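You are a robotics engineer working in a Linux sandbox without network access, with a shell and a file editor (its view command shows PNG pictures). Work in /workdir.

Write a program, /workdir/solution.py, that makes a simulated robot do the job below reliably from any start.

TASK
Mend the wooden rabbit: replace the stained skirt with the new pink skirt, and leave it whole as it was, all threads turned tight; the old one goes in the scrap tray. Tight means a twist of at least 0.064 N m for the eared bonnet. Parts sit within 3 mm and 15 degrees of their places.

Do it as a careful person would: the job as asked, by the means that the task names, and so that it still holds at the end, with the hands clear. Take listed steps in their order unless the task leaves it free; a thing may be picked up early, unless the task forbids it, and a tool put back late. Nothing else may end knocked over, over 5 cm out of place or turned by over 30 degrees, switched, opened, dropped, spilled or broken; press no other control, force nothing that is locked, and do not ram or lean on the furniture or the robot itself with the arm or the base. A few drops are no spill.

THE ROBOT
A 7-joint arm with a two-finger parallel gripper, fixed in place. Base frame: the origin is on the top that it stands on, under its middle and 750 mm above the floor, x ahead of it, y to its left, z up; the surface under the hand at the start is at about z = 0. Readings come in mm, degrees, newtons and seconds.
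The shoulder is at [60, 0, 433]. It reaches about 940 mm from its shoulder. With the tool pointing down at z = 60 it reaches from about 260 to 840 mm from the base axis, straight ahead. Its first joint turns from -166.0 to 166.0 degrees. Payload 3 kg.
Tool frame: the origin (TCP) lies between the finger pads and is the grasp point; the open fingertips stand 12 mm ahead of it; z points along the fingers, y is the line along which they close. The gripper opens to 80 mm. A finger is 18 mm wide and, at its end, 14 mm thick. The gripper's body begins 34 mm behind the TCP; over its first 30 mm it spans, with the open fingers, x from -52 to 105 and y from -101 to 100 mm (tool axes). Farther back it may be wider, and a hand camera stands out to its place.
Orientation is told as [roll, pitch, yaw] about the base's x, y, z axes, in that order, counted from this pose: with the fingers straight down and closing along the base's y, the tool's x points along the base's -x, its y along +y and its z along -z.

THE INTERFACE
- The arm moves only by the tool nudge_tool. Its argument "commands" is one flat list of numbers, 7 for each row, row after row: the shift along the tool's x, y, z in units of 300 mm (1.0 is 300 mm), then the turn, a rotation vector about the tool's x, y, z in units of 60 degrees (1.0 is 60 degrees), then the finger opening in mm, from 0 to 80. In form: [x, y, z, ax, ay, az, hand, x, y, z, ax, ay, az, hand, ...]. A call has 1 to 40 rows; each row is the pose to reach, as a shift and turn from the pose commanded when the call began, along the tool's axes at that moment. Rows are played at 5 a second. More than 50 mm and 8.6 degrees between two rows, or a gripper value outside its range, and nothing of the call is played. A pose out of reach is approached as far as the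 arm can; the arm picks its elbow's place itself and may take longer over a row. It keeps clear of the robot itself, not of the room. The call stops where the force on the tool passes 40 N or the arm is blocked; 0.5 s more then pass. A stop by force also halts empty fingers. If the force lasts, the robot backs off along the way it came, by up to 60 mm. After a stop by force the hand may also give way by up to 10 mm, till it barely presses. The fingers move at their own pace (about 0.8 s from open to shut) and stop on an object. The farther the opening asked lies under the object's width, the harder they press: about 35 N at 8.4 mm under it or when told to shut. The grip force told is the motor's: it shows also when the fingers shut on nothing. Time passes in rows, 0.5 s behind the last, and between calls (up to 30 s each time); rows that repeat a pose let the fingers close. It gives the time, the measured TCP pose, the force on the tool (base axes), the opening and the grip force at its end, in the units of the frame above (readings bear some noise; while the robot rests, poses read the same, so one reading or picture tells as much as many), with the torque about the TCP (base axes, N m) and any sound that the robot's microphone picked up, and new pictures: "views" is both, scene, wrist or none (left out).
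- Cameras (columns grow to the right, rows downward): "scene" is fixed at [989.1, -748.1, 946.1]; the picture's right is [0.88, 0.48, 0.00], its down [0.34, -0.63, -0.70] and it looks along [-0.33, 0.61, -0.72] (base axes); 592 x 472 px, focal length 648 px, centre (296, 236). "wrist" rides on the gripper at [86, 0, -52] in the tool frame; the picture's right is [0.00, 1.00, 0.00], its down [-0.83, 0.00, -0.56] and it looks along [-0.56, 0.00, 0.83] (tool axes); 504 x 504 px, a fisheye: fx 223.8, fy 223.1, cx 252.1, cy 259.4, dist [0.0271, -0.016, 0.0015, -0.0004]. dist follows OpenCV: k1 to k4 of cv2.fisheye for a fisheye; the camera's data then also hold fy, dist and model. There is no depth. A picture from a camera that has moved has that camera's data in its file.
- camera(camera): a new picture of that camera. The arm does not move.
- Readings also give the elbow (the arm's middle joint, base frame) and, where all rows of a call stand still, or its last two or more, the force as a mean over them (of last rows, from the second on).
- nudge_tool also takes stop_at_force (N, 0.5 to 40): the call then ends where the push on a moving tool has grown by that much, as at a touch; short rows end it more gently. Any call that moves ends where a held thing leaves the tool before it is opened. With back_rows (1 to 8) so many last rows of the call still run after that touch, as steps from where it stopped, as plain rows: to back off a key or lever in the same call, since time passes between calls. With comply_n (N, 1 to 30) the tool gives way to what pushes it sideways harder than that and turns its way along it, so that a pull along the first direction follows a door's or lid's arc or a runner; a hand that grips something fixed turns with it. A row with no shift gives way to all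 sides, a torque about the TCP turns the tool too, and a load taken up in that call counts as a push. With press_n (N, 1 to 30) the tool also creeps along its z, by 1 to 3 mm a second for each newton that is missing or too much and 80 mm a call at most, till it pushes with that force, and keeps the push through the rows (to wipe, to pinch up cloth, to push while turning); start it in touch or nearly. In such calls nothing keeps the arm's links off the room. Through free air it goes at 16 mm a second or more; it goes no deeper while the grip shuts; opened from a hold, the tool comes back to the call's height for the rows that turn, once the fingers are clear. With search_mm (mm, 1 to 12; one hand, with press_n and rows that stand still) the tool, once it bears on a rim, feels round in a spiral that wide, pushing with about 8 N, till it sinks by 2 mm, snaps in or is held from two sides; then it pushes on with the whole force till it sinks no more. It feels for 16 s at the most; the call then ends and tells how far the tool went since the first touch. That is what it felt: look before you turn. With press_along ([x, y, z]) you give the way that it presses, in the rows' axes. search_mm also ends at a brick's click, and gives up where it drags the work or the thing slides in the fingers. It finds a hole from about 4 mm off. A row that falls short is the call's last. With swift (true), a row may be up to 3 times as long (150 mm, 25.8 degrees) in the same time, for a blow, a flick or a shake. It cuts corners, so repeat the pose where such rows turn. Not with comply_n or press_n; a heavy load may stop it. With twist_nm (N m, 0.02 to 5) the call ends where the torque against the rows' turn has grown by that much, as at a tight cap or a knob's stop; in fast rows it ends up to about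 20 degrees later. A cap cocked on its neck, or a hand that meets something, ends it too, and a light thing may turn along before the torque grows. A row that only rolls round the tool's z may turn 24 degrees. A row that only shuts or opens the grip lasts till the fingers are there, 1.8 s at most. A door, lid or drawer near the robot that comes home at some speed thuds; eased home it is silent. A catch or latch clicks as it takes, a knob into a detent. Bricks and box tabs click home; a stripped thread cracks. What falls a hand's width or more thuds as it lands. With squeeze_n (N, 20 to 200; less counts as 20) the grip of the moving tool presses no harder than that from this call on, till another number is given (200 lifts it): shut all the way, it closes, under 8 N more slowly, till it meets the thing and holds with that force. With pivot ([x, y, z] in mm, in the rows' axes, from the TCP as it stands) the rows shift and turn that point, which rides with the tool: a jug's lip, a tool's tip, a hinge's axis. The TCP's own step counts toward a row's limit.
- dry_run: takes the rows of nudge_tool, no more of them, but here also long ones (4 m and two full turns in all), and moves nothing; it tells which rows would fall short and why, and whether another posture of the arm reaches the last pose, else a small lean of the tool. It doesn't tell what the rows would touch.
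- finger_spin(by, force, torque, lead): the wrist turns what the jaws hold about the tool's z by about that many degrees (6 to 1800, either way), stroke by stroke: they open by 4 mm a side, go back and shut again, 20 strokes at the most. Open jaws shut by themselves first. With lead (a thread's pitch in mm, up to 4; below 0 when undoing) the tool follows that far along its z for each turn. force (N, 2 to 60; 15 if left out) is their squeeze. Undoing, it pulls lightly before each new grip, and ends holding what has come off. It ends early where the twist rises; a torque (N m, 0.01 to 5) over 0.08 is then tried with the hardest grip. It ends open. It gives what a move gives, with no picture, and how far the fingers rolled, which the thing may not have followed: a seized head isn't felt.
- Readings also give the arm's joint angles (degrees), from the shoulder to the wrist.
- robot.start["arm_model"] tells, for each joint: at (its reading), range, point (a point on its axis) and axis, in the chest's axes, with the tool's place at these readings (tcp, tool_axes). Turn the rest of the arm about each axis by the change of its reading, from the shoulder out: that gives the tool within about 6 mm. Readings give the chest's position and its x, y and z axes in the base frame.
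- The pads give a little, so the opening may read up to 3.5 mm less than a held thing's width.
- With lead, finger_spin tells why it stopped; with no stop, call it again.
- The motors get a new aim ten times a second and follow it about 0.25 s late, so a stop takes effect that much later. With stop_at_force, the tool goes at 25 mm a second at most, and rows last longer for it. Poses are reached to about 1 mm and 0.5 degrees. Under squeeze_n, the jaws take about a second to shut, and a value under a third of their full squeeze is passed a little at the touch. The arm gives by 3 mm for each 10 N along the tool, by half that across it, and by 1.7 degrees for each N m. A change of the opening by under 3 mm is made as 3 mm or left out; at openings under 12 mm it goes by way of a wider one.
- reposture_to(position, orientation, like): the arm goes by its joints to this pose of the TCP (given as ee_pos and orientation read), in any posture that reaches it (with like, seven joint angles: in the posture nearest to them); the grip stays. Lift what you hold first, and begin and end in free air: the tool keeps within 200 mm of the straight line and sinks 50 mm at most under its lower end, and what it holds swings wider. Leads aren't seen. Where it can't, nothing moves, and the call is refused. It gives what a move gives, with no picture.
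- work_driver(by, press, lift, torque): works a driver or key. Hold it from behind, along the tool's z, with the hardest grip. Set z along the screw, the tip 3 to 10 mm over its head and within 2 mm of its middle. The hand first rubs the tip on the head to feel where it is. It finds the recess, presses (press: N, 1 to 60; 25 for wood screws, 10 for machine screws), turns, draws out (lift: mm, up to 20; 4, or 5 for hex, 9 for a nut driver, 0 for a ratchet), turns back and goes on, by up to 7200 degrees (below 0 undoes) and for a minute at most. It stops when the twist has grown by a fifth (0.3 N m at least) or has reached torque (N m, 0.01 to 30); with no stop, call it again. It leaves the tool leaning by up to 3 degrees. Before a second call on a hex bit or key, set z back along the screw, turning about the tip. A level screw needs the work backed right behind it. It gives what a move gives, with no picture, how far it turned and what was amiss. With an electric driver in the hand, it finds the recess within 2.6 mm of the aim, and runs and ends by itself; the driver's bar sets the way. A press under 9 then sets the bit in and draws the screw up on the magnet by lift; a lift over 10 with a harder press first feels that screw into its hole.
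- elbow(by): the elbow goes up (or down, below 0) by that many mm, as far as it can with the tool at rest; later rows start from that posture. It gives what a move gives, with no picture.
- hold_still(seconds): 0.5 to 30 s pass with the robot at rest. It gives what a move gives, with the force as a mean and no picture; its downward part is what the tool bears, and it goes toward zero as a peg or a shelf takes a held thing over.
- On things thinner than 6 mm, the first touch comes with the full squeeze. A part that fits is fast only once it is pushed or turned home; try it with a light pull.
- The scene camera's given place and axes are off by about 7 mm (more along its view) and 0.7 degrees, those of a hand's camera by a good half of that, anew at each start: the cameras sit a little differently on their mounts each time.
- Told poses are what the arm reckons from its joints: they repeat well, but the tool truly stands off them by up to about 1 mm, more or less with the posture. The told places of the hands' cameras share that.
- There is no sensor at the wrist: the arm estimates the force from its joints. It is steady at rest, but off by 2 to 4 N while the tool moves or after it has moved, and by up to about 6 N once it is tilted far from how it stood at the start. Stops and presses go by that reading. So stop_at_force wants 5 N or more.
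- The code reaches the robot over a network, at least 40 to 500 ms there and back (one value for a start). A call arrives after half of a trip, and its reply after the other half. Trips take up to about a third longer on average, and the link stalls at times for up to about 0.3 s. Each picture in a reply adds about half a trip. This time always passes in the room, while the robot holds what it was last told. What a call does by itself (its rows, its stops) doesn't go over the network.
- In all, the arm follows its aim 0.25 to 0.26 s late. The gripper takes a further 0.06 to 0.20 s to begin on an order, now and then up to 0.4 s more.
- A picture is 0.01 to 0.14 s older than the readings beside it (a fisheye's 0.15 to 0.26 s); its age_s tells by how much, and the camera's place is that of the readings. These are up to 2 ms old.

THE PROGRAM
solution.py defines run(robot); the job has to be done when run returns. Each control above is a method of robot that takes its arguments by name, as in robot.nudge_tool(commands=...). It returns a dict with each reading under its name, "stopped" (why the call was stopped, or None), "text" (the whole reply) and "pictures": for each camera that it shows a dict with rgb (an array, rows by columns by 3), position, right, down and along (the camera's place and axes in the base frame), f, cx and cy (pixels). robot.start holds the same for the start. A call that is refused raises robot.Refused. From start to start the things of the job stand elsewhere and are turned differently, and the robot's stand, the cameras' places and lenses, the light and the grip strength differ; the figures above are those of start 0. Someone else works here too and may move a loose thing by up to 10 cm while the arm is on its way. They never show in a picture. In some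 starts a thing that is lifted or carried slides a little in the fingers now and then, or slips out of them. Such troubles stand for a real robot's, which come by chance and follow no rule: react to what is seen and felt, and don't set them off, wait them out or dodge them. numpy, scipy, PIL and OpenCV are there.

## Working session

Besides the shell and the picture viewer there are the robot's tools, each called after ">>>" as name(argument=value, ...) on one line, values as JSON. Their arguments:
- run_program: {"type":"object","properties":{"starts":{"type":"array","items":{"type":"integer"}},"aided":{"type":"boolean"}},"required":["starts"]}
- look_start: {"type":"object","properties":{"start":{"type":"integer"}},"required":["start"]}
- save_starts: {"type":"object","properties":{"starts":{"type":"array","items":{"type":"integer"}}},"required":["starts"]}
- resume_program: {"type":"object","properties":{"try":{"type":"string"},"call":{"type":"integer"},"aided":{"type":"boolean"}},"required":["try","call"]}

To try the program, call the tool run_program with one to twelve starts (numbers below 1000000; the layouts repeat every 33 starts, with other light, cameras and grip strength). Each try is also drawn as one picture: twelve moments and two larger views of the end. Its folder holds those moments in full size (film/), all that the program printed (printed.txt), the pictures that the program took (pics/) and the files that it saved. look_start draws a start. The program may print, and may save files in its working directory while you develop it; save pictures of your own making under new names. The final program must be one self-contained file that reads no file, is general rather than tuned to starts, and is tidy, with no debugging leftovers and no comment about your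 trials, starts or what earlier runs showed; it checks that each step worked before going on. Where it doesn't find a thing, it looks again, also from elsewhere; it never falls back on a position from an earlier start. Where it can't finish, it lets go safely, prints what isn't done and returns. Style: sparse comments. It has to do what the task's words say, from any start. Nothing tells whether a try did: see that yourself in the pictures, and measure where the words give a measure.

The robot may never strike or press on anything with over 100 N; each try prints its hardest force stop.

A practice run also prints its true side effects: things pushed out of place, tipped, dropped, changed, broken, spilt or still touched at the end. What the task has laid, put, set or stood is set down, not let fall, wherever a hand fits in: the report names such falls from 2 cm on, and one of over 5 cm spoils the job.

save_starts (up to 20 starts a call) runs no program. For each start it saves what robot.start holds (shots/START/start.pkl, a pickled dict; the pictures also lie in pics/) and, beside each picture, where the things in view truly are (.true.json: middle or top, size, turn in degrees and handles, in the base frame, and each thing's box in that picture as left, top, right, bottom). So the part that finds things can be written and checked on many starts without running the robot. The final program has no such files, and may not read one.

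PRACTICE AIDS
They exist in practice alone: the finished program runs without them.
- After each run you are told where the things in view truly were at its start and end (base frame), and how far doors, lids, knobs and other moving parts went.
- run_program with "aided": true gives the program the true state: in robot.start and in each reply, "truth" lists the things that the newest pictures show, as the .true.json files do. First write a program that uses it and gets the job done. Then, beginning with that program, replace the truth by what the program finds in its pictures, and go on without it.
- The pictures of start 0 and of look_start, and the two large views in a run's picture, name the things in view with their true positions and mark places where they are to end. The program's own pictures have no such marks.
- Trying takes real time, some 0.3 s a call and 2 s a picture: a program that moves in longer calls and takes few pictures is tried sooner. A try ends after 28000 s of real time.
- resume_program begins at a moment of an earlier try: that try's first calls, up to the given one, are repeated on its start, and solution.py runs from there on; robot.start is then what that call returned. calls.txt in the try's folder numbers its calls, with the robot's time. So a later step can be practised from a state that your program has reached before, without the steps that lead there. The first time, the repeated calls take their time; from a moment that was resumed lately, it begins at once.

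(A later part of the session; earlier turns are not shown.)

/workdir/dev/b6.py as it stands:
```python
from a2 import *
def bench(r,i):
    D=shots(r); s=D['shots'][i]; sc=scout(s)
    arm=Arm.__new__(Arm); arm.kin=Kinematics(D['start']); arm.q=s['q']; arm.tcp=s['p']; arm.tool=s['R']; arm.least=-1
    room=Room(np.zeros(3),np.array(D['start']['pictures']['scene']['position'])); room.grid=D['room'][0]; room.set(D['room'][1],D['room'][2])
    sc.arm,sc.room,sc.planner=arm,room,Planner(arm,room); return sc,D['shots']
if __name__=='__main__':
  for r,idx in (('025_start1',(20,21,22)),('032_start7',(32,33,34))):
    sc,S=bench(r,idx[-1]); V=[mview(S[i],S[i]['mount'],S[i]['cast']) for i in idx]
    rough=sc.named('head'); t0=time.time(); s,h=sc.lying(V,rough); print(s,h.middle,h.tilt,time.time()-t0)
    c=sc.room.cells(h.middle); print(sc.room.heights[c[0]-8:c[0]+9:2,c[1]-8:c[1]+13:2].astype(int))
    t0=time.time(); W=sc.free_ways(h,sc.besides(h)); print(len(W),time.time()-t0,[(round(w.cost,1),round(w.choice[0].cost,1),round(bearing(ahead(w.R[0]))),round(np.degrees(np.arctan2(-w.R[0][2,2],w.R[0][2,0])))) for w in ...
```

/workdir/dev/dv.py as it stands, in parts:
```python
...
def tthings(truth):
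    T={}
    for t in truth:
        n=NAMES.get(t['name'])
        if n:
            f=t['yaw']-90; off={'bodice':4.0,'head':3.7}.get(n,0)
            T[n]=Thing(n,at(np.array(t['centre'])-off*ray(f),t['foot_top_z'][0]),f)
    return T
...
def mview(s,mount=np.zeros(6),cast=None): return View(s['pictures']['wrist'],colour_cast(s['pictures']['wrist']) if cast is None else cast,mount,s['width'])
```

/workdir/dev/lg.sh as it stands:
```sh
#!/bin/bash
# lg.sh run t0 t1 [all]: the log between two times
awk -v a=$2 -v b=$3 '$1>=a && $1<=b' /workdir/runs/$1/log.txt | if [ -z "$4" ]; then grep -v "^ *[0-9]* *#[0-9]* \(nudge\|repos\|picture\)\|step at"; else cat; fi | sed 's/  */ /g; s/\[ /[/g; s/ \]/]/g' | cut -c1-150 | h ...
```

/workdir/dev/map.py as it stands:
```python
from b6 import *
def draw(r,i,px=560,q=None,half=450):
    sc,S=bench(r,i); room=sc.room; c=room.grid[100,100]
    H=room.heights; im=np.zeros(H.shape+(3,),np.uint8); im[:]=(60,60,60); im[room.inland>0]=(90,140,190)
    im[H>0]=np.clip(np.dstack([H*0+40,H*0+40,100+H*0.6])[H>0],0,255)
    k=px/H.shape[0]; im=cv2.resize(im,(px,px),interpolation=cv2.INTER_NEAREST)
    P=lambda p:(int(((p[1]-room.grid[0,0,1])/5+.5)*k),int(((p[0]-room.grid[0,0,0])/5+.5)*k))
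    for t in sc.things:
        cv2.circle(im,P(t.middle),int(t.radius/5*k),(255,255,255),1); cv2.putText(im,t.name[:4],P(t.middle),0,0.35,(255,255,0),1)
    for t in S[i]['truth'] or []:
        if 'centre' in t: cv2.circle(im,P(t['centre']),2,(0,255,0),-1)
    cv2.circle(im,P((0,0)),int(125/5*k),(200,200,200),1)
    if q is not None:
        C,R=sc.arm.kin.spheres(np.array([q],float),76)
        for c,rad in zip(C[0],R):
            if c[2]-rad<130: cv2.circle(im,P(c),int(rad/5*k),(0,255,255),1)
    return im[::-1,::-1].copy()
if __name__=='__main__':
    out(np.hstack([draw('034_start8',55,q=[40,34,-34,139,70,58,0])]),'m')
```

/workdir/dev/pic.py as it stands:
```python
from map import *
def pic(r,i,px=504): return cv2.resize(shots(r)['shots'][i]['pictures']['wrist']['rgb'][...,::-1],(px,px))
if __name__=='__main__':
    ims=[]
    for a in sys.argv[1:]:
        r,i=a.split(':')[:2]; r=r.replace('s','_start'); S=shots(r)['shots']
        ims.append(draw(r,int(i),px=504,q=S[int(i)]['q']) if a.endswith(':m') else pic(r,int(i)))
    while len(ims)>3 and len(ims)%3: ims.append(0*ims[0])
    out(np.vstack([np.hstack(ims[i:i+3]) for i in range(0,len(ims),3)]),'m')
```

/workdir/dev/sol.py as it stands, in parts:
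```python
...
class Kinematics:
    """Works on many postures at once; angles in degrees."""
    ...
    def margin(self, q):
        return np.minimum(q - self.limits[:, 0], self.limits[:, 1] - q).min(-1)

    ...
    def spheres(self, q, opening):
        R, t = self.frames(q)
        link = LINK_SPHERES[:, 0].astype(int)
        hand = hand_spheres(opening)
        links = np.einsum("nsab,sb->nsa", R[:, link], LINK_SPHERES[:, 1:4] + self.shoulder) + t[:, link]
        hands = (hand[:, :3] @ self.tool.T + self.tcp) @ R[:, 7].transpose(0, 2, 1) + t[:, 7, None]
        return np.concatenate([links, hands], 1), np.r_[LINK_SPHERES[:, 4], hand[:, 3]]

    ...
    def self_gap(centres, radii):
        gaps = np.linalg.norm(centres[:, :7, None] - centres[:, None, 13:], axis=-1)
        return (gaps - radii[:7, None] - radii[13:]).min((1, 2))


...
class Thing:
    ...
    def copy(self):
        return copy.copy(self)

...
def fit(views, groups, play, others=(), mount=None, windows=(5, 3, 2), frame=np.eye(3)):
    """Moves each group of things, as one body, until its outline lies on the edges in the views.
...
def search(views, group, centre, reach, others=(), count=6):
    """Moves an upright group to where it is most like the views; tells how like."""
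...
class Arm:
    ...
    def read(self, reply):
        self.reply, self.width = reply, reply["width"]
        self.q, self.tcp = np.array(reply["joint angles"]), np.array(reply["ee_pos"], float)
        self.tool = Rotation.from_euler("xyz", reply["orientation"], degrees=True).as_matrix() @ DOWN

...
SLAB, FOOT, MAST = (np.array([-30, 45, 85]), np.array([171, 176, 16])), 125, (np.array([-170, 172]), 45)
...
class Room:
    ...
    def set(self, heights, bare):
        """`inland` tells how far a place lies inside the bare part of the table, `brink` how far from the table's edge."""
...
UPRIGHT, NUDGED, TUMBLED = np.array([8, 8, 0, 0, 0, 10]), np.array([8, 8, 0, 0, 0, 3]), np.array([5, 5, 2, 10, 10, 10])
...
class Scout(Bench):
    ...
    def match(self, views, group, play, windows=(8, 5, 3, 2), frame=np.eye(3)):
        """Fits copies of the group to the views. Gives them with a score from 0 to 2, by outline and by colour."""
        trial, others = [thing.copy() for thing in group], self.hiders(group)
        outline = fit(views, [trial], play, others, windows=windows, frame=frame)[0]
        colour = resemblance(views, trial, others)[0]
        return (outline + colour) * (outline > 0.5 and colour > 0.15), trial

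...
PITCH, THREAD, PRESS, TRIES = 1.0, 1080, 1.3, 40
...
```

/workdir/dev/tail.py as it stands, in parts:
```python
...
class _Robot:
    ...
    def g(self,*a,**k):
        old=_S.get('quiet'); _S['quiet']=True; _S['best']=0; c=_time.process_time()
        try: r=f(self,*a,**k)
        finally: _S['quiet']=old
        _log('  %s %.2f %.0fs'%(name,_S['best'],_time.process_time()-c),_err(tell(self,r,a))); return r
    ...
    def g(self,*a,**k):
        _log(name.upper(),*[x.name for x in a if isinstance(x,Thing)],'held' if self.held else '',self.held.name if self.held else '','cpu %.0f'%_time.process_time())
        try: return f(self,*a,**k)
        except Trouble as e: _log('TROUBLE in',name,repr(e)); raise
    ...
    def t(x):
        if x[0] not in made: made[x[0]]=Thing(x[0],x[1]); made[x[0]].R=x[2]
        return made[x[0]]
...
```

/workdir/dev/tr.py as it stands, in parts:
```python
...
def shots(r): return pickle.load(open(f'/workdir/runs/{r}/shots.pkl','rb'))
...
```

View /workdir/view/m.png

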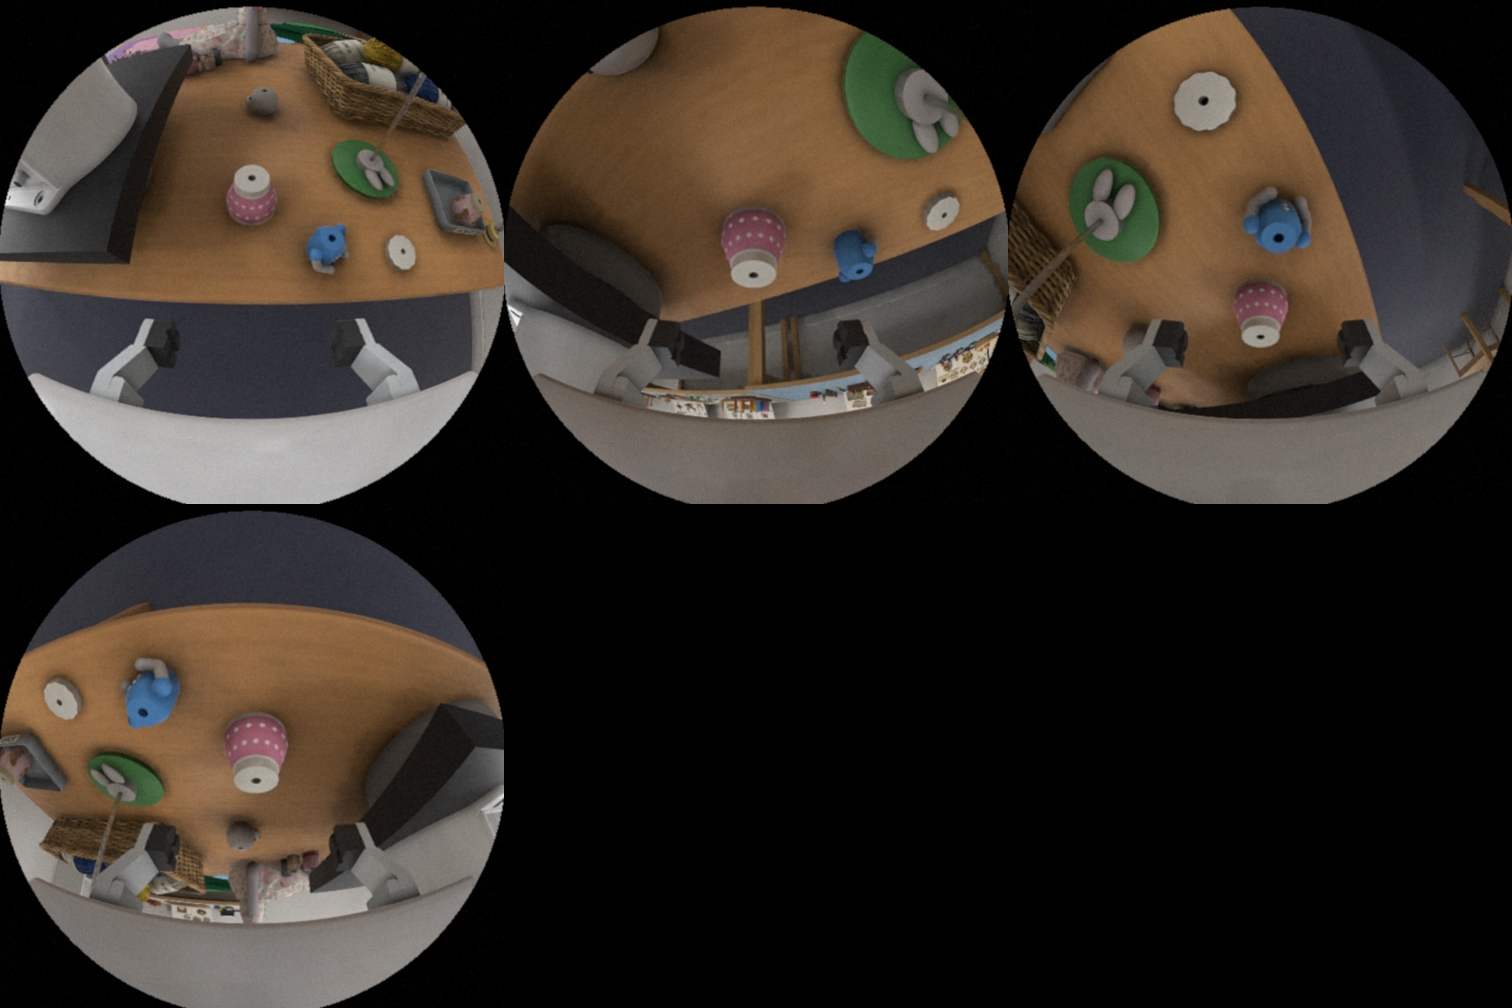

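```bash
cd /workdir; for r in runs/035_start* runs/034_start*; do python3 - $r <<'E'
import sys,re,numpy as np
r=sys.argv[1]; E=[]; T=[];t0=None
for l in open(r+'/log.txt'):
    m=re.search(r'locate [\d.]+ \d+s stand at .*? err \[(.*?)\]',l)
    if m: E.append([float(x) for x in m.group(1).split()])
    m=re.match(r' *(\d+) THREAD +held (\w+)',l)
    if m: t0=(int(m.group(1)),m.group(2)); n=0
    elif t0 and ' f5 ' in l: n+=1
    elif t0 and ('f9' in l or 'f7' in l or 'TROUBLE' in l or re.search(r'nudge 1  \[',l) and float(l.split('w ')[1].split()[0])>60): T.append('%s%d'%(t0[1][:3],n)); t0=None
E=np.array(E)[:,:2]
print(r[5:],len(E),'mean',E.mean(0).round(1),'sd',E.std(0).round(1),'max',np.linalg.norm(E,axis=1).max().round(1),' '.join(T))
E
done; N=45 dev/lg.sh 035_start18 1486 1560 all
```

```text
035_start0 55 mean [ 0.4 -0.4] sd [0.4 0.5] max 1.7 pin1 bod1 col1 hea2 bon2 bod1 col1 hea1 bon2
035_start10 16 mean [ 0.8 -0.7] sd [0.2 0.4] max 1.5 
035_start11 26 mean [0.  0.3] sd [0.7 0.6] max 2.1 pin1 bod1 col1 hea1 bon2
035_start12 57 mean [ 1.1 -0.1] sd [0.5 0.4] max 3.8 pin1 bod1 col1 hea6 hea1 bod1 col1 hea1 bod1 col1 hea2
035_start13 29 mean [0.6 0.4] sd [0.6 0.5] max 1.6 pin1 bod1 col1 hea1 bon3
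035_start15 13 mean [-0.7 -0.2] sd [0.5 0.4] max 1.5 
035_start16 23 mean [-1.  -0.5] sd [0.7 0.5] max 1.9 
035_start18 36 mean [ 2.6 -0.3] sd [0.5 1.3] max 4.2 pin2 bod2 col1 hea1 bon34 bon9
035_start2 29 mean [-1.5 -0.5] sd [0.4 0.4] max 2.5 pin1 bod1 col1 hea1 bon2
035_start30 31 mean [ 0.1 -0.4] sd [0.2 0.3] max 0.9 pin1 bod1 col1 hea2 bon2
035_start4 29 mean [ 0.7 -0.1] sd [0.5 0.6] max 1.8 pin1 bod1 col1 hea1 bon3
035_start8 26 mean [-0.2  0.5] sd [0.5 0.5] max 1.6 pin1 bod1 col1 hea1 bon2
034_start0 26 mean [ 0.5 -0.5] sd [0.4 0.3] max 1.5 pin1 bod1 col1 hea1 bon2
034_start10 26 mean [ 0.8 -0.6] sd [0.3 0.3] max 1.6 pin1 bod1 col1 hea2 bon3
034_start11 26 mean [-0.2  0. ] sd [0.6 0.5] max 2.0 pin1 bod1 col1 hea1 bon2
034_start12 11 mean [ 1.2 -0.7] sd [0.2 0.3] max 2.1 
034_start13 11 mean [0.4 0.5] sd [0.5 0.8] max 1.7 
034_start15 11 mean [-0.8 -0.6] sd [0.4 0.2] max 1.4 
034_start16 20 mean [-0.5 -0.5] sd [0.6 0.4] max 1.7 pin1 bod1 col1 hea1
034_start18 11 mean [ 2.  -1.1] sd [0.6 1.8] max 4.5 
034_start2 26 mean [-0.8 -0.2] sd [0.5 0.6] max 1.6 pin1 bod1 col1 hea1 bon2
034_start30 28 mean [ 0.1 -0.3] sd [0.3 0.3] max 1.1 pin1 bod1 col1 hea2 hea1 bon2
034_start4 26 mean [-0.1 -0.1] sd [0.5 0.4] max 1.3 pin1 bod1 col1 hea1 bon2
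034_start8 11 mean [-0.4  0.7] sd [0.5 0.6] max 1.6 
 1486 #836 nudge 7 [681.7, -51.8, 150.2] F [-0.4, 0.2, -0.1] Tz -0.03 w 6.0 [-1 37 -4 110 4 33 -172] 
 1486 step at call 836
 1486 PUT_ON held bonnet cpu 119
 1487 #838 picture 137
 1487 check_grip 1.57 0s bonnet at [682 -51 114] err [1.1 -0.5 2.9] f 75 df -2 tilt 0/0
 1492 #839 nudge 20 [674.9, 10.4, 255.0] F [-1.6, -0.2, -1.0] Tz 0.08 w 6.0 [-4 23 3 117 23 36 -154] 
 1494 #840 repos 0 [674.9, 9.9, 253.8] F [-0.6, 0.4, -0.7] Tz -0.01 w 6.0 [-18 24 17 118 14 34 -148] 
 1498 #841 nudge 17 [644.5, 61.6, 348.0] F [-1.1, 0.3, -1.0] Tz 0.22 w 6.0 [-17 8 20 126 30 37 -127] 
 1499 #842 repos 0 [645.3, 60.7, 348.0] F [-1.1, 0.2, -0.1] Tz 0.24 w 6.0 [-32 10 36 126 26 36 -124] 
 1502 #843 nudge 13 [595.3, 98.9, 377.1] F [0.1, 1.9, -1.2] Tz 0.09 w 6.0 [-30 -3 38 135 33 36 -98] 
 1503 #844 repos 0 [596.3, 98.5, 377.0] F [-1.5, 0.1, -0.6] Tz 0.11 w 6.0 [-40 -3 48 134 34 36 -99] 
 1507 #845 nudge 15 [539.5, 104.7, 323.3] F [-0.8, 1.3, 0.0] Tz 0.16 w 6.0 [-47 -8 59 144 31 32 -66] 
 1508 #846 repos 0 [540.2, 104.1, 323.1] F [-1.2, 0.4, -0.5] Tz 0.07 w 6.0 [-64 -15 76 143 42 36 -74] 
 1513 #847 nudge 22 [462.4, 52.1, 217.0] F [-0.7, -0.4, 0.4] Tz -0.03 w 6.0 [-85 -22 100 152 46 32 -46] 
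 1514 #848 repos 0 [462.6, 52.6, 217.0] F [0.1, 0.6, 0.2] Tz 0.05 w 6.0 [-83 -30 99 151 54 38 -51] 
 1514 went way 0 of 32 cost 2.5 heading -160 dip 90 dq [0 2 0 0 -2 -1 2]
 1516 #850 picture 138
 1516 check_grip 1.44 0s bonnet at [464 52 181] err [1.7 -1.1 3.4] f -69 df -3 tilt 0/1
 1516 locate 1.38 0s stand at [407 28 0] err [3.4 -1.8 0.] f -69 df -2 tilt 0/0
 1517 #851 nudge 1 [463.1, 49.5, 216.9] F [-0.9, -0.7, 0.0] Tz 0.08 w 6.0 [-84 -30 99 151 54 38 -52] 
 1520 #852 nudge 12 f7 [407.0, 28.3, 216.4] F [-0.6, 0.0, -0.9] Tz 0.04 w 6.0 [-69 -29 86 161 57 35 -56] 
 1521 #854 picture 139
 1521 check_grip 1.41 0s bonnet at [408 28 181] err [2.1 -1.4 2.7] f -69 df -4 tilt 0/1
 1521 locate 1.39 0s stand at [407 28 0] err [3.1 -1.7 0.] f -69 df -1 tilt 0/0
 1522 #855 nudge 1 [406.2, 28.7, 216.3] F [0.2, 0.0, -0.3] Tz 0.1 w 6.0 [-69 -28 86 161 56 35 -58] 
 1522 THREAD held bonnet cpu 120
 1523 #856 nudge 1 [406.3, 28.6, 217.3] F [-0.1, 0.0, -0.8] Tz 0.11 w 6.0 [-68 -28 86 161 56 35 -58] 
 1524 #857 nudge 1 [406.6, 29.5, 210.8] F [-1.0, -0.3, 0.3] Tz 0.07 w 6.0 [-70 -26 88 161 57 33 -59] 
 1526 #858 nudge 11 f5 [406.4, 29.0, 208.5] F [-0.7, -0.3, 1.9] Tz 0.06 w 6.0 [-72 -26 89 161 57 32 -59] stopped in row 4: FSTOP
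 1530 #859 nudge 16 [406.1, 28.9, 206.2] F [-1.0, -0.7, -0.4] Tz 0.1 w 6.0 [-73 -26 90 161 57 32 -59] 
 1531 #860 nudge 8 f5 [405.5, 28.8, 202.3] F [-1.7, 0.5, -0.5] Tz 0.03 w 6.0 [-74 -25 92 161 57 30 -59] stopped in row 5: FSTOP
 1532 #861 nudge 1 [406.8, 28.6, 211.0] F [-0.7, -0.3, -0.9] Tz 0.02 w 6.0 [-71 -26 88 161 56 32 -58] 
 1533 #862 nudge 1 [408.9, 28.9, 211.0] F [-1.3, -0.8, -0.4] Tz -0.02 w 6.0 [-72 -26 89 161 56 32 -58] 
 1534 #863 nudge 11 f5 [408.9, 29.1, 209.2] F [-1.4, 0.1, -0.1] Tz -0.05 w 6.0 [-72 -26 89 161 56 32 -58] stopped in row 3: FSTOP
 1538 #864 nudge 16 [408.1, 29.0, 208.8] F [-1.1, -0.4, 3.0] Tz 0.01 w 6.0 [-72 -26 89 161 56 32 -58] 
 1539 #865 nudge 9 f5 [408.0, 29.0, 207.9] F [-1.1, -0.5, 0.0] Tz 0.05 w 6.0 [-72 -25 90 161 56 32 -58] stopped in row 3: FSTOP
 1540 #866 nudge 1 [407.9, 28.9, 211.0] F [-0.9, -0.3, -0.1] Tz -0.02 w 6.0 [-71 -26 88 161 56 32 -58] 
 1541 #867 nudge 1 [407.4, 30.2, 210.9] F [-0.4, -0.1, -0.1] Tz 0.0 w 6.0 [-71 -26 88 161 56 32 -58] 
 1543 #868 nudge 11 f5 [407.3, 30.4, 207.8] F [-1.4, 0.1, 0.7] Tz 0.09 w 6.0 [-72 -25 90 161 56 31 -58] stopped in row 4: FSTOP
 1546 #869 nudge 16 [406.7, 30.9, 205.8] F [0.7, -0.8, -0.3] Tz 0.24 w 6.0 [-73 -25 90 161 56 31 -58] 
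 1548 #870 nudge 8 f5 [406.7, 30.6, 202.9] F [-0.9, 0.2, 0.0] Tz 0.22 w 6.0 [-74 -24 92 161 56 30 -58] stopped in row 4: FSTOP
 1549 #871 nudge 1 [406.7, 30.9, 210.7] F [0.2, 1.0, -0.1] Tz 0.05 w 6.0 [-70 -25 88 161 55 32 -57] 
 1550 #872 nudge 1 [405.4, 30.4, 210.7] F [-0.4, -0.2, -0.6] Tz 0.06 w 6.0 [-70 -25 88 162 55 32 -57] 
 1552 #873 nudge 11 f5 [406.1, 31.0, 202.7] F [-0.5, -1.3, -0.2] Tz -0.01 w 6.0 [-74 -24 92 161 56 29 -58] stopped in row 8: FSTOP
 1556 #874 nudge 16 [404.7, 29.7, 201.8] F [0.9, -1.5, 2.3] Tz 0.0 w 6.0 [-74 -23 92 162 56 29 -58] 
```

```bash
cd /workdir/dev; cat tr.py | head -30; cat > d2.py <<'E'
from map import *
import glob
for r in sys.argv[1:]:
    D=shots(r); S=D['shots']; est=S[10]['mount']
    log=open('/workdir/runs/%s/log.txt'%r).read().split('\n')
    i0=[i for i,l in enumerate(log) if 'INSPECT' in l][0]
    ins=[int(l.split()[-1]) for l in log[i0:] if 'picture' in l][:4]
    sv=[i for i in range(ins[0]) if not S[i]['stack'] and 'wrist' in S[i]['pictures']]
    def views(idx,m): return [mview(S[i],m,S[i]['cast']) for i in idx]
    # truth based
    m=est.copy(); 
    def truthfit(idx):
        m=est.copy(); V=views(idx,m); T=tthings(S[idx[-1]]['truth']); return T
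    T=tthings(S[ins[0]]['truth']); T0=tthings(S[sv[0]]['truth'])
    print(r,'est',est,'stand moved',T['stand'].p-T0['stand'].p,T['stand'].facing-T0['stand'].facing)
    rab=[th(t) for t in S[ins[0]]['stack']]; pink,tray=[th(t) for t in S[sv[-1]+1]['loose']][:2]
    print('   survey err',th(S[sv[-1]+1]['stack'][0]).p-T0['stand'].p,pink.p-T0['pink skirt'].p)
    for name,idx in (('sv',sv),('sv+ins',sv+ins),('ins',ins)):
        m=est.copy(); g=[[t.copy() for t in rab],[pink.copy()],[tray.copy()]]
        sc=fit(views(idx,m),g,UPRIGHT,mount=m,windows=(4,3,2,2))
        print('   ',name,m,sc,'err',g[0][0].p-T['stand'].p,g[1][0].p-T['pink skirt'].p)
E
python d2.py 035_start18 035_start2 035_start12 035_start16 035_start0
```

```text
from dv import *
def shots(r): return pickle.load(open(f'/workdir/runs/{r}/shots.pkl','rb'))
if __name__=='__main__':
  for r in sys.argv[1:]:
    S=shots(r); last={}; print('==',r)
    for i,s in enumerate(S['shots']):
        for t in s['truth'] or []:
            if t['name'] in('rabbit stand','eared bonnet'):
                k=(round(t['yaw']-90),tuple(t['centre'][:2]),t['foot_top_z'][0])
                if last.get(t['name'])!=k: print(i,s['n'],t['name'][:8],k)
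                last[t['name']]=k
035_start18 est [-2.97  4.03 -2.49 -0.42 -0.56  0.47] stand moved [ 3. -2.  0.] 7.0
   survey err [2.39 0.31 0.  ] [1.1 0.4 0. ]
    sv [-2.81  4.73 -2.69 -0.49 -0.54  0.51] [0.74 0.93 0.86] err [-0.53  2.57  0.  ] [1.13 0.46 0.  ]
    sv+ins [-1.91  1.55 -2.42 -0.19 -0.39  0.3 ] [0.62 0.94 0.85] err [0.08 1.32 0.  ] [1.04 0.29 0.  ]
    ins [-1.41  2.44 -1.82 -0.32 -0.4   0.41] [0.82 0.96 0.86] err [2.02 0.16 0.  ] [1.71 0.   0.  ]
035_start2 est [ 0.79 -4.11 -1.98  0.19 -0.44  0.17] stand moved [0. 0. 0.] 0.9999999999999964
   survey err [-0.78 -0.87  0.  ] [-2.09 -1.75  0.  ]
    sv [ 1.11 -3.71 -2.05  0.15 -0.41  0.17] [0.76 0.98 0.84] err [-0.81 -0.96  0.  ] [-2.03 -1.73  0.  ]
    sv+ins [ 0.87 -4.27 -2.68  0.2  -0.44  0.21] [0.77 0.96 0.87] err [-1.5  -0.54  0.  ] [-1.9  -1.14  0.  ]
    ins [ 0.48 -4.41 -3.39  0.28 -0.45  0.07] [0.84 0.98 0.84] err [-1.82 -0.6   0.  ] [-1.08 -0.78  0.  ]
035_start12 est [ 3.66 -0.61  8.53  0.22  0.02  0.33] stand moved [1. 0. 0.] 5.0
   survey err [ 1.49 -0.59  0.  ] [ 1.17 -0.15  0.  ]
    sv [ 3.18 -0.48  7.98  0.21 -0.04  0.36] [0.77 0.95 0.83] err [ 0.57 -0.64  0.  ] [ 1.06 -0.33  0.  ]
    sv+ins [ 3.65 -0.63  8.12  0.22  0.01  0.32] [0.77 0.95 0.81] err [ 1.01 -0.58  0.  ] [ 0.89 -0.22  0.  ]
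    ins [ 3.14 -0.27  8.33  0.17 -0.12  0.45] [0.84 0.97 0.8 ] err [ 1.55 -0.5   0.  ] [ 0.85 -0.48  0.  ]
035_start16 est [-0.06  5.55  5.58  0.12 -0.42  0.11] stand moved [0. 0. 0.] 1.0
   survey err [-1.6  -0.68  0.  ] [-1.51 -0.86  0.  ]
    sv [ 0.93  6.39  5.19  0.06 -0.36  0.17] [0.7  0.91 0.86] err [-2.02 -0.71  0.  ] [-1.89 -0.91  0.  ]
    sv+ins [-0.61  6.94  4.63  0.02 -0.39 -0.01] [0.71 0.93 0.84] err [-1.04 -0.61  0.  ] [-1.62 -0.51  0.  ]
    ins [-1.35  6.56  4.4   0.12 -0.4  -0.22] [0.76 0.98 0.8 ] err [-0.75 -0.67  0.  ] [-1.43 -0.13  0.  ]
035_start0 est [-4.35  1.33  1.05  0.35 -0.24 -0.05] stand moved [1. 0. 0.] 0.0
   survey err [ 0.55 -0.32  0.  ] [ 0.15 -0.63  0.  ]
    sv [-4.11  1.89  0.65  0.31 -0.22 -0.06] [0.77 0.94 0.88] err [-0.49 -0.26  0.  ] [ 0.14 -0.78  0.  ]
    sv+ins [-4.69  2.35  0.65  0.27 -0.27 -0.05] [0.78 0.93 0.88] err [-0.   -0.35  0.  ] [ 0.63 -0.75  0.  ]
    ins [-4.1   1.88  0.57  0.34 -0.13 -0.08] [0.84 0.93 0.87] err [ 0.4 -0.5  0. ] [ 0.62 -0.78  0.  ]
```

```bash
cd /workdir; N=60 dev/lg.sh 035_start15 163 296 all | cut -c1-190
```

```text
 163 #69 nudge 6 [232.0, 138.9, 216.8] F [1.8, -0.1, 1.0] Tz 0.04 w 5.9 [-45 8 91 158 160 -23 12] 
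 163 step at call 69
 163 PARK held bonnet cpu 20
 164 #71 picture 11
 164 check_grip 1.45 0s bonnet at [231 139 179] err [-0.5 0.2 1.1] f -38 df 1 tilt 0/0
 171 #72 nudge 5 [235.7, 121.7, 220.7] F [1.5, -1.1, 2.3] Tz -0.01 w 5.9 [-51 3 105 161 151 -24 24] 
 172 #73 repos 0 [235.6, 121.7, 220.4] F [0.3, -2.5, 4.1] Tz 0.1 w 5.9 [-48 0 99 160 159 -24 14] 
 174 #74 nudge 5 [246.3, 123.0, 242.9] F [0.9, -3.3, 3.2] Tz 0.13 w 5.9 [-60 11 125 167 127 -32 53] 
 174 #75 REFUSED reposture_to it found no way there; nothing moved [-60. 11. 125. 167. 127. -32. 53.] [-5. -9. 61. 161. 159. -24. 15.]
 176 #76 nudge 3 [240.5, 110.2, 235.9] F [2.6, -1.3, 4.0] Tz 0.06 w 5.9 [-56 5 122 166 132 -31 48] 
 178 #77 repos 0 [241.1, 110.3, 234.8] F [0.8, -0.3, 3.9] Tz 0.04 w 5.9 [-48 6 114 167 130 -32 51] 
 179 #78 nudge 2 [240.2, 98.9, 235.4] F [1.0, -2.7, 2.1] Tz 0.12 w 5.9 [-44 2 111 167 134 -31 46] 
 180 #79 repos 0 [240.6, 99.0, 234.4] F [0.8, -2.6, 3.5] Tz 0.13 w 5.9 [-44 1 111 166 134 -30 45] 
 181 #80 nudge 2 [244.0, 94.4, 239.2] F [1.0, -1.8, 1.0] Tz 0.08 w 5.9 [-43 0 112 168 132 -32 49] 
 183 #81 repos 0 [243.9, 93.3, 239.1] F [-0.2, -3.0, 2.8] Tz 0.11 w 5.9 [-43 0 112 168 131 -32 50] 
 184 #82 nudge 3 [250.6, 94.7, 250.5] F [0.0, -3.7, 1.6] Tz 0.36 w 5.9 [-17 -9 85 166 142 -29 36] 
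 186 #83 repos 0 [250.5, 94.4, 249.4] F [1.2, -0.7, 2.3] Tz 0.24 w 5.9 [-15 -8 83 166 140 -29 39] 
 187 #84 nudge 3 [254.0, 101.0, 263.9] F [-1.0, -1.1, 3.1] Tz 0.16 w 5.9 [-5 -13 74 166 145 -28 33] 
 188 #85 repos 0 [255.3, 101.5, 263.0] F [-0.5, -3.1, 3.4] Tz 0.23 w 5.9 [-4 -13 73 166 144 -28 34] 
 190 #86 nudge 3 [257.1, 114.3, 279.2] F [1.7, -2.0, 1.9] Tz 0.06 w 5.9 [6 -18 63 166 149 -27 28] 
 191 #87 repos 0 [258.1, 114.0, 278.9] F [-0.3, -2.3, 1.5] Tz 0.15 w 5.9 [9 -17 61 166 146 -28 32] 
 192 #88 nudge 4 [255.8, 131.7, 295.0] F [1.0, -1.2, 1.4] Tz 0.21 w 5.9 [18 -22 52 166 151 -26 26] 
 194 #89 repos 0 [256.6, 131.2, 294.7] F [1.1, -3.6, 1.6] Tz 0.34 w 5.9 [22 -21 49 167 146 -27 32] 
 196 #90 nudge 5 [250.2, 152.8, 310.9] F [1.4, -2.4, 4.4] Tz 0.28 w 5.9 [32 -26 39 166 152 -26 25] 
 197 #91 repos 0 [250.0, 152.9, 310.7] F [1.3, -2.3, 4.2] Tz 0.31 w 5.9 [32 -26 40 166 152 -26 26] 
 199 #92 nudge 5 [238.3, 174.8, 326.7] F [-1.3, -1.0, 2.7] Tz 0.05 w 5.9 [41 -31 30 166 156 -25 20] 
 200 #93 repos 0 [238.3, 174.6, 326.6] F [0.7, -2.9, 2.3] Tz 0.13 w 5.9 [44 -30 28 166 153 -26 24] 
 202 #94 nudge 6 [220.5, 199.2, 341.8] F [0.1, -1.9, 0.9] Tz 0.19 w 5.9 [55 -34 18 166 158 -25 19] 
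 203 #95 repos 0 [220.9, 198.3, 341.8] F [-0.9, -3.0, 1.3] Tz 0.09 w 5.9 [56 -34 18 166 156 -25 21] 
 208 #96 nudge 18 [222.6, 159.8, 251.8] F [0.1, -1.8, 2.9] Tz 0.15 w 5.9 [47 -14 15 165 158 -19 46] 
 209 #97 repos 0 [223.8, 159.8, 251.7] F [-0.9, -1.4, 3.0] Tz 0.01 w 5.9 [50 -14 13 165 155 -19 51] 
 214 #98 nudge 19 [204.9, 92.3, 174.3] F [1.6, 0.1, 3.2] Tz 0.09 w 5.9 [45 7 11 166 147 -15 89] 
 215 #99 repos 0 [205.4, 93.1, 173.0] F [-0.3, -4.0, 2.8] Tz 0.17 w 5.9 [45 7 11 166 147 -15 90] 
 217 #100 nudge 7 [201.6, 111.3, 150.2] F [1.6, -1.8, 2.8] Tz 0.07 w 5.9 [36 9 16 166 148 -6 70] 
 218 #101 repos 0 [202.5, 111.1, 150.5] F [-0.8, -0.4, 1.2] Tz 0.05 w 5.9 [42 8 14 168 139 -4 82] 
 218 went way 0 of 15 cost 15.8 heading 15 dip 89 dq [1 0 -1 0 1 0 -2]
 220 #103 picture 12
 220 check_grip 1.53 0s bonnet at [203 111 113] err [0.3 0.2 2.6] f -75 df 2 tilt 0/1
 221 #104 nudge 1 [202.5, 111.7, 149.8] F [0.4, -2.8, 2.9] Tz 0.02 w 5.9 [44 8 13 168 139 -4 82] 
 226 #105 nudge 21 f7 [202.1, 112.2, 59.0] F [1.8, -3.1, 4.0] Tz 0.21 w 5.9 [71 33 -14 159 152 14 72] out of reach, approached as far as the arm can: 
 226 TROUBLE in park OutOfReach('a pose was out of reach')
 226 step at call 105
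 226 RECOVER held bonnet cpu 25
 234 #107 nudge 32 f9 [202.9, 111.9, 182.8] F [0.9, -1.6, 1.3] Tz 0.1 w 5.9 [-21 4 68 165 159 -13 52] out of reach, approached as far as the arm can: 
 234 step at call 107
 234 PARK held bonnet cpu 25
 236 #109 picture 13
 236 check_grip 1.50 0s bonnet at [203 112 145] err [0.6 0.1 2.2] f -75 df 2 tilt 1/1
 242 #110 nudge 5 [202.1, 94.0, 170.2] F [-0.3, 0.6, 4.0] Tz 0.11 w 5.9 [-11 5 57 168 151 -9 69] 
 243 #111 repos 0 [202.3, 93.3, 169.4] F [-1.1, 0.8, 2.0] Tz 0.23 w 5.9 [-10 5 56 168 150 -9 70] 
 245 #112 nudge 5 [201.5, 73.8, 158.7] F [1.5, -0.1, 2.5] Tz 0.25 w 5.9 [10 5 37 172 140 -5 92] 
 246 #113 repos 0 [201.8, 72.9, 158.1] F [0.8, -1.6, 2.9] Tz 0.05 w 5.9 [16 6 25 169 152 -6 74] 
 248 #114 nudge 5 [201.5, 53.6, 150.6] F [1.7, -1.1, 1.7] Tz 0.18 w 5.9 [32 7 6 170 152 -3 79] 
 248 #115 REFUSED reposture_to it found no way there; nothing moved [32. 7. 6. 170. 152. -3. 79.] [35. 7. 3. 171. 151. -2. 81.]
 249 #116 nudge 1 [202.8, 53.5, 150.5] F [-0.4, -0.9, 3.1] Tz 0.31 w 5.9 [31 7 6 170 152 -3 79] 
 249 #117 REFUSED reposture_to it found no way there; nothing moved [31. 7. 6. 170. 152. -3. 79.] [35. 7. 3. 171. 151. -2. 81.]
 251 #118 nudge 1 [202.8, 53.5, 150.6] F [-0.5, -0.8, 3.1] Tz 0.3 w 5.9 [31 7 6 170 152 -3 79] 
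 251 #119 REFUSED reposture_to it found no way there; nothing moved [31. 7. 6. 170. 152. -3. 79.] [35. 7. 3. 171. 151. -2. 81.]
 252 #120 nudge 1 [202.8, 53.5, 150.6] F [-0.5, -0.8, 3.0] Tz 0.31 w 5.9 [31 7 6 170 152 -3 79] 
 252 #121 REFUSED reposture_to it found no way there; nothing moved [31. 7. 6. 170. 152. -3. 79.] [35. 7. 3. 171. 151. -2. 81.]
```

```bash
cd /workdir/dev; python pic.py 035s15:12:m 035s15:2 035s15:4; N=14 ./lg.sh 035_start15 293 700 | grep -v "went\|check_grip"; grep "locate" ../runs/035_start15/log.txt | grep -v stand | cut -c1-90 | tr -s ' '
```

```text
 293 TROUBLE in park OutOfReach('a pose was out of reach')
 293 RECOVER held bonnet cpu 32
 297 PARK held bonnet cpu 32
 306 #151 REFUSED reposture_to it found no way there; nothing moved [29. 7. 7. 170. 153. -3. 77.] [35. 7. 3. 171. 151. -2. 82.]
 307 #153 REFUSED reposture_to it found no way there; nothing moved [29. 7. 7. 170. 153. -3. 77.] [35. 7. 3. 171. 151. -2. 82.]
 309 #155 REFUSED reposture_to it found no way there; nothing moved [29. 7. 7. 170. 153. -3. 77.] [35. 7. 3. 171. 151. -2. 82.]
 310 #157 REFUSED reposture_to it found no way there; nothing moved [29. 7. 7. 170. 153. -3. 77.] [35. 7. 3. 171. 151. -2. 82.]
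 312 #159 REFUSED reposture_to it found no way there; nothing moved [29. 7. 7. 170. 153. -3. 77.] [35. 7. 3. 171. 151. -2. 82.]
 313 #161 REFUSED reposture_to it found no way there; nothing moved [29. 7. 7. 170. 153. -3. 77.] [35. 7. 3. 171. 151. -2. 82.]
 335 locate 1.33 0s bonnet at [201 97 0] err [-0.2 -0. 0.] f -90 df 0 tilt 0/0
 335 INSPECT cpu 36
 335 locate 1.33 0s bonnet at [201 97 0] err [-0.2 -0. 0. ] f -90 df 0 tilt 0/0
 552 locate 1.75 0s collar at [397 246 0] err [-0.6 -0.6 0. ] f -134 df -1 tilt 0/0
 633 locate 1.48 0s bodice at [336 472 0] err [-0.1 -0.7 0. ] f -216 df 1 tilt 0/0
 685 locate 1.71 0s tray at [341.1 328.3 0. ] f45
 691 locate 1.70 0s tray at [341.1 328.1 0. ] f45
 706 locate 1.40 0s stained skirt at [333 341 4] err [-0.9 0.5 0. ] f 48 df -3 tilt
 718 locate 1.55 0s pink skirt at [146 224 0] err [-0.2 -0.6 0. ] f -112 df 111 tilt
 724 locate 1.40 0s pink skirt at [145 223 0] err [-0.7 -1.8 0. ] f -112 df 111 tilt
```

View /workdir/view/m.png

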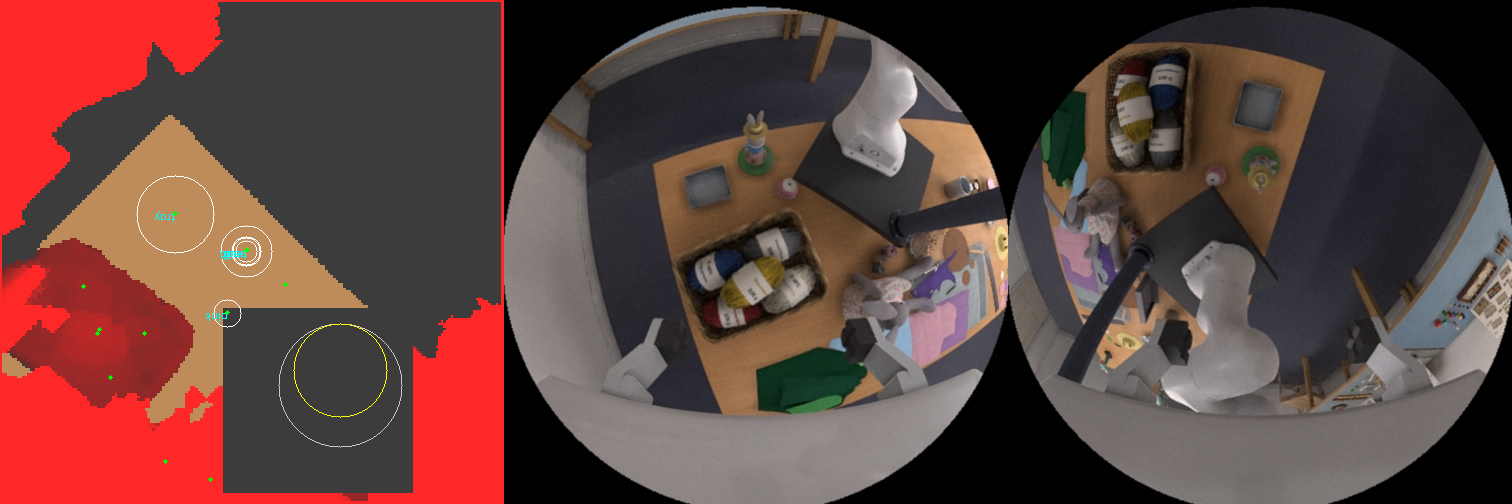

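```bash
cd /workdir/dev; cat > d3.py <<'E'
from map import *
import re,glob
for f in sorted(glob.glob('/workdir/runs/03[345]_start*/log.txt')):
    r=f.split('/')[-2]; L=[l for l in open(f) if re.search(r'#\d+ (nudge|repos)',l) and 'REFUSED' not in l]
    if not L: continue
    try: kin=Kinematics(shots(r)['start'])
    except Exception: continue
    Q=np.array([[float(x) for x in re.findall(r'\[([-\d ]+)\]',l.split(' w ')[1])[0].split()] for l in L]); W=[float(l.split(' w ')[1].split()[0]) for l in L]
    G=[]
    for q,w in zip(Q,W):
        C,R=kin.spheres(q[None],w); g=(np.linalg.norm(np.maximum(np.abs(C-SLAB[0])-SLAB[1],0),axis=-1)-R)[0]; g[:4]=99
        G.append((g.min(),g.argmin(),kin.self_gap(C,R)[0],kin.margin(q)))
    G=np.array(G); ok=np.array(['out of reach' not in l for l in L])
    print(r,'min ok slab %.0f (%d) self %.0f'%(G[ok,0].min(),G[ok][G[ok,0].argmin(),1],G[ok,2].min()))
    for l,g,q in zip(L,G,Q):
        if 'out of reach' in l: print('     ',l.split()[:2],g.round(0),q.astype(int))
E
python d3.py | cut -c1-140; grep -h "out of reach" ../runs/035_start15/calls.txt | head -3 | cut -c1-400
```

```text
033_start7 min ok slab 45 (18) self 52
034_start0 min ok slab 99 (0) self 78
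      ['742', '#400'] [ 99.   0. 356.  18.] [-46  81   9  28   4  96  28]
034_start10 min ok slab 15 (44) self 42
034_start11 min ok slab 35 (21) self 34
034_start12 min ok slab 99 (0) self 172
034_start13 min ok slab 27 (33) self 17
      ['494', '#269'] [76. 41. 18.  0.] [-84 -78 102 174  85  91 -46]
      ['499', '#273'] [79. 41. 19.  0.] [-78 -99 105 174  90 112 -47]
034_start15 min ok slab -2 (44) self 41
034_start16 min ok slab 53 (22) self 53
034_start18 min ok slab 15 (37) self 31
      ['494', '#256'] [63. 41. 35.  0.] [ 86  50 -74 174  90  60 -35]
      ['498', '#260'] [58. 41. 35.  0.] [ 88  54 -75 174  90  64 -34]
      ['502', '#263'] [61. 41. 35.  0.] [ 90  58 -76 174  90  69 -34]
      ['506', '#266'] [63. 41. 34.  0.] [ 91  62 -77 174  90  74 -33]
      ['509', '#269'] [69. 41. 34.  0.] [ 92  66 -78 174  90  77 -33]
      ['513', '#272'] [72. 41. 34.  0.] [ 94  70 -78 174  90  81 -33]
      ['516', '#275'] [76. 41. 34.  0.] [ 95  75 -79 174  90  87 -32]
      ['520', '#278'] [84. 41. 33.  0.] [ 96  83 -80 174  90  95 -32]
      ['524', '#281'] [99.  0. 33.  0.] [ 98  99 -82 174  90 111 -33]
034_start2 min ok slab 99 (0) self 197
034_start30 min ok slab 38 (35) self 21
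034_start4 min ok slab 99 (0) self 160
034_start8 min ok slab 29 (37) self 32
035_start0 min ok slab 99 (0) self 167
035_start10 min ok slab 15 (44) self 28
      ['474', '#238'] [32. 44. 34. 12.] [  26   24  -22  162 -139  -20  -28]
      ['478', '#241'] [42. 44. 35. 11.] [  30   22  -25  162 -142  -22  -24]
      ['749', '#431'] [38. 44. 36. 13.] [-23  28  48 161 148 -20  62]
      ['753', '#434'] [45. 44. 36. 11.] [-27  28  52 161 148 -22  63]
035_start11 min ok slab 13 (37) self 34
035_start12 min ok slab 99 (0) self 192
035_start13 min ok slab 22 (33) self 31
035_start15 min ok slab -6 (41) self 14
      ['226', '#105'] [ 9. 35. 55. 12.] [ 71  33 -14 159 152  14  72]
      ['234', '#107'] [92. 41. 13.  5.] [-21   4  68 165 159 -13  52]
      ['267', '#131'] [10. 35. 41. 11.] [ 61  33 -13 161 153  15  62]
      ['275', '#133'] [81. 41. 12. -1.] [-15   4  52 167 165 -11  37]
      ['293', '#143'] [63. 44. 36.  4.] [ 30   8   7 170 149  -2  82]
      ['297', '#145'] [80. 44. 13.  0.] [-14   3  42 169 164  -9  59]
035_start16 min ok slab 61 (36) self 79
035_start18 min ok slab 15 (21) self 30
      ['525', '#268'] [53. 33. 29. 12.] [-65  31  47 157 152 -13  76]
035_start2 min ok slab 99 (0) self 125
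035_start30 min ok slab 4 (37) self 42
035_start4 min ok slab 99 (0) self 159
035_start8 min ok slab 25 (37) self 23
```

```bash
cd /workdir/dev; cat > d3.py <<'E'
from map import *
import re,glob
A=[];B=[]
for f in sorted(glob.glob('/workdir/runs/03[345]_start*/log.txt')):
    r=f.split('/')[-2]; L=[l for l in open(f) if re.search(r'#\d+ (nudge|repos)',l) and 'REFUSED' not in l]
    if not L: continue
    try: kin=Kinematics(shots(r)['start'])
    except Exception: continue
    Q=np.array([[float(x) for x in re.findall(r'\[([-\d ]+)\]',l.split(' w ')[1])[0].split()] for l in L])
    C,R=kin.spheres(Q,76); g=np.linalg.norm(C[:,:7,None]-C[:,None,13:],axis=-1)-R[:7,None]-R[13:]
    for l,x,q,c in zip(L,g,Q,C):
        i,j=np.unravel_index(x.argmin(),x.shape)
        if 'out of reach' in l:
            if kin.margin(q)>2: print(r,l.split()[1],'pair',i,j+13,'%.0f'%x.min(),q.astype(int),(c[j+13]-kin.shoulder).round(0),np.array([x[k].min() for k in range(7)]).round(0))
        else: A.append((x.min(),i,j+13,r,(c[j+13]-kin.shoulder).round(0)))
print(kin.limits)
A.sort(key=lambda a:a[0])
seen=set()
for a in A[:150]:
    if a[1:4] not in seen: print('%.0f'%a[0],*a[1:]); seen.add(a[1:4])
E
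python d3.py | cut -c1-170
```

```text
034_start0 #400 pair 6 13 356 [-46  81   9  28   4  96  28] [ 492. -373.  -25.] [554. 527. 523. 529. 509. 425. 356.]
035_start10 #238 pair 0 33 34 [  26   24  -22  162 -139  -20  -28] [ 120.  -15. -244.] [ 34.  44.  76.  81. 120. 114. 131.]
035_start10 #241 pair 0 44 35 [  30   22  -25  162 -142  -22  -24] [ 108.   23. -287.] [ 35.  42.  73.  81. 122. 113. 134.]
035_start10 #431 pair 0 44 36 [-23  28  48 161 148 -20  62] [ 109.   22. -292.] [ 36.  39.  96. 143.  65.  92. 144.]
035_start10 #434 pair 0 44 36 [-27  28  52 161 148 -22  63] [ 110.   24. -284.] [ 36.  40.  99. 147.  62.  91. 144.]
035_start15 #105 pair 2 18 55 [ 71  33 -14 159 152  14  72] [ 138.  110. -129.] [ 58.  59.  55.  84. 139. 142. 181.]
035_start15 #107 pair 4 18 13 [-21   4  68 165 159 -13  52] [141. 111.  -2.] [ 75.  60.  93. 123.  13.  65. 132.]
035_start15 #131 pair 0 36 41 [ 61  33 -13 161 153  15  62] [ 104.   68. -300.] [ 41.  44.  42.  74. 127. 134. 176.]
035_start15 #143 pair 2 19 36 [ 30   8   7 170 149  -2  82] [143.  53. -94.] [ 42.  37.  36.  45.  65.  80. 133.]
035_start18 #268 pair 0 33 29 [-65  31  47 157 152 -13  76] [ 105.  -58. -259.] [ 29.  47. 116. 157.  79. 107. 158.]
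[[-164.  164.]
 [ -99.   99.]
 [-164.  164.]
 [   6.  174.]
 [-164.  164.]
 [ -33.  179.]
 [-209.  119.]]
14 4 19 035_start15 [123. 148. -21.]
17 4 18 035_start15 [141.  90. -15.]
17 1 37 034_start13 [ 101.  -37. -177.]
21 3 14 034_start30 [162. -48.  -0.]
23 3 14 035_start8 [185.  22. -18.]
28 0 33 035_start10 [ 113.  -30. -258.]
29 1 34 035_start15 [ 118.  -28. -190.]
30 1 33 035_start18 [ 123.  -17. -166.]
30 4 19 035_start8 [207. -14. -25.]
31 3 14 035_start13 [196. -53.   4.]
31 4 18 035_start8 [208. -16.  29.]
31 2 37 034_start18 [ 133.  -20. -129.]
32 2 39 034_start30 [ 140.  -51. -101.]
32 4 16 034_start8 [200.  67. -29.]
32 2 19 035_start15 [141.  55. -91.]
33 3 16 034_start18 [209. -32. -19.]
34 3 19 034_start11 [ -54. -205.  -25.]
34 3 19 035_start11 [ -54. -205.  -26.]
34 0 21 035_start18 [ 123.    7. -260.]
34 3 18 035_start11 [ -57. -203.   31.]
35 0 44 035_start10 [ 108.   20. -285.]
35 4 19 034_start8 [213. -10. -24.]
37 1 34 035_start18 [ 122.  -31. -208.]
38 0 34 035_start18 [ 123.  -26. -299.]
39 0 41 035_start10 [ 113.   14. -285.]
39 4 14 035_start15 [108. 181.   2.]
40 4 14 035_start18 [147. 100. -28.]
40 0 33 035_start18 [ 119.  -47. -299.]
40 0 44 035_start18 [ 115.    7. -287.]
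```

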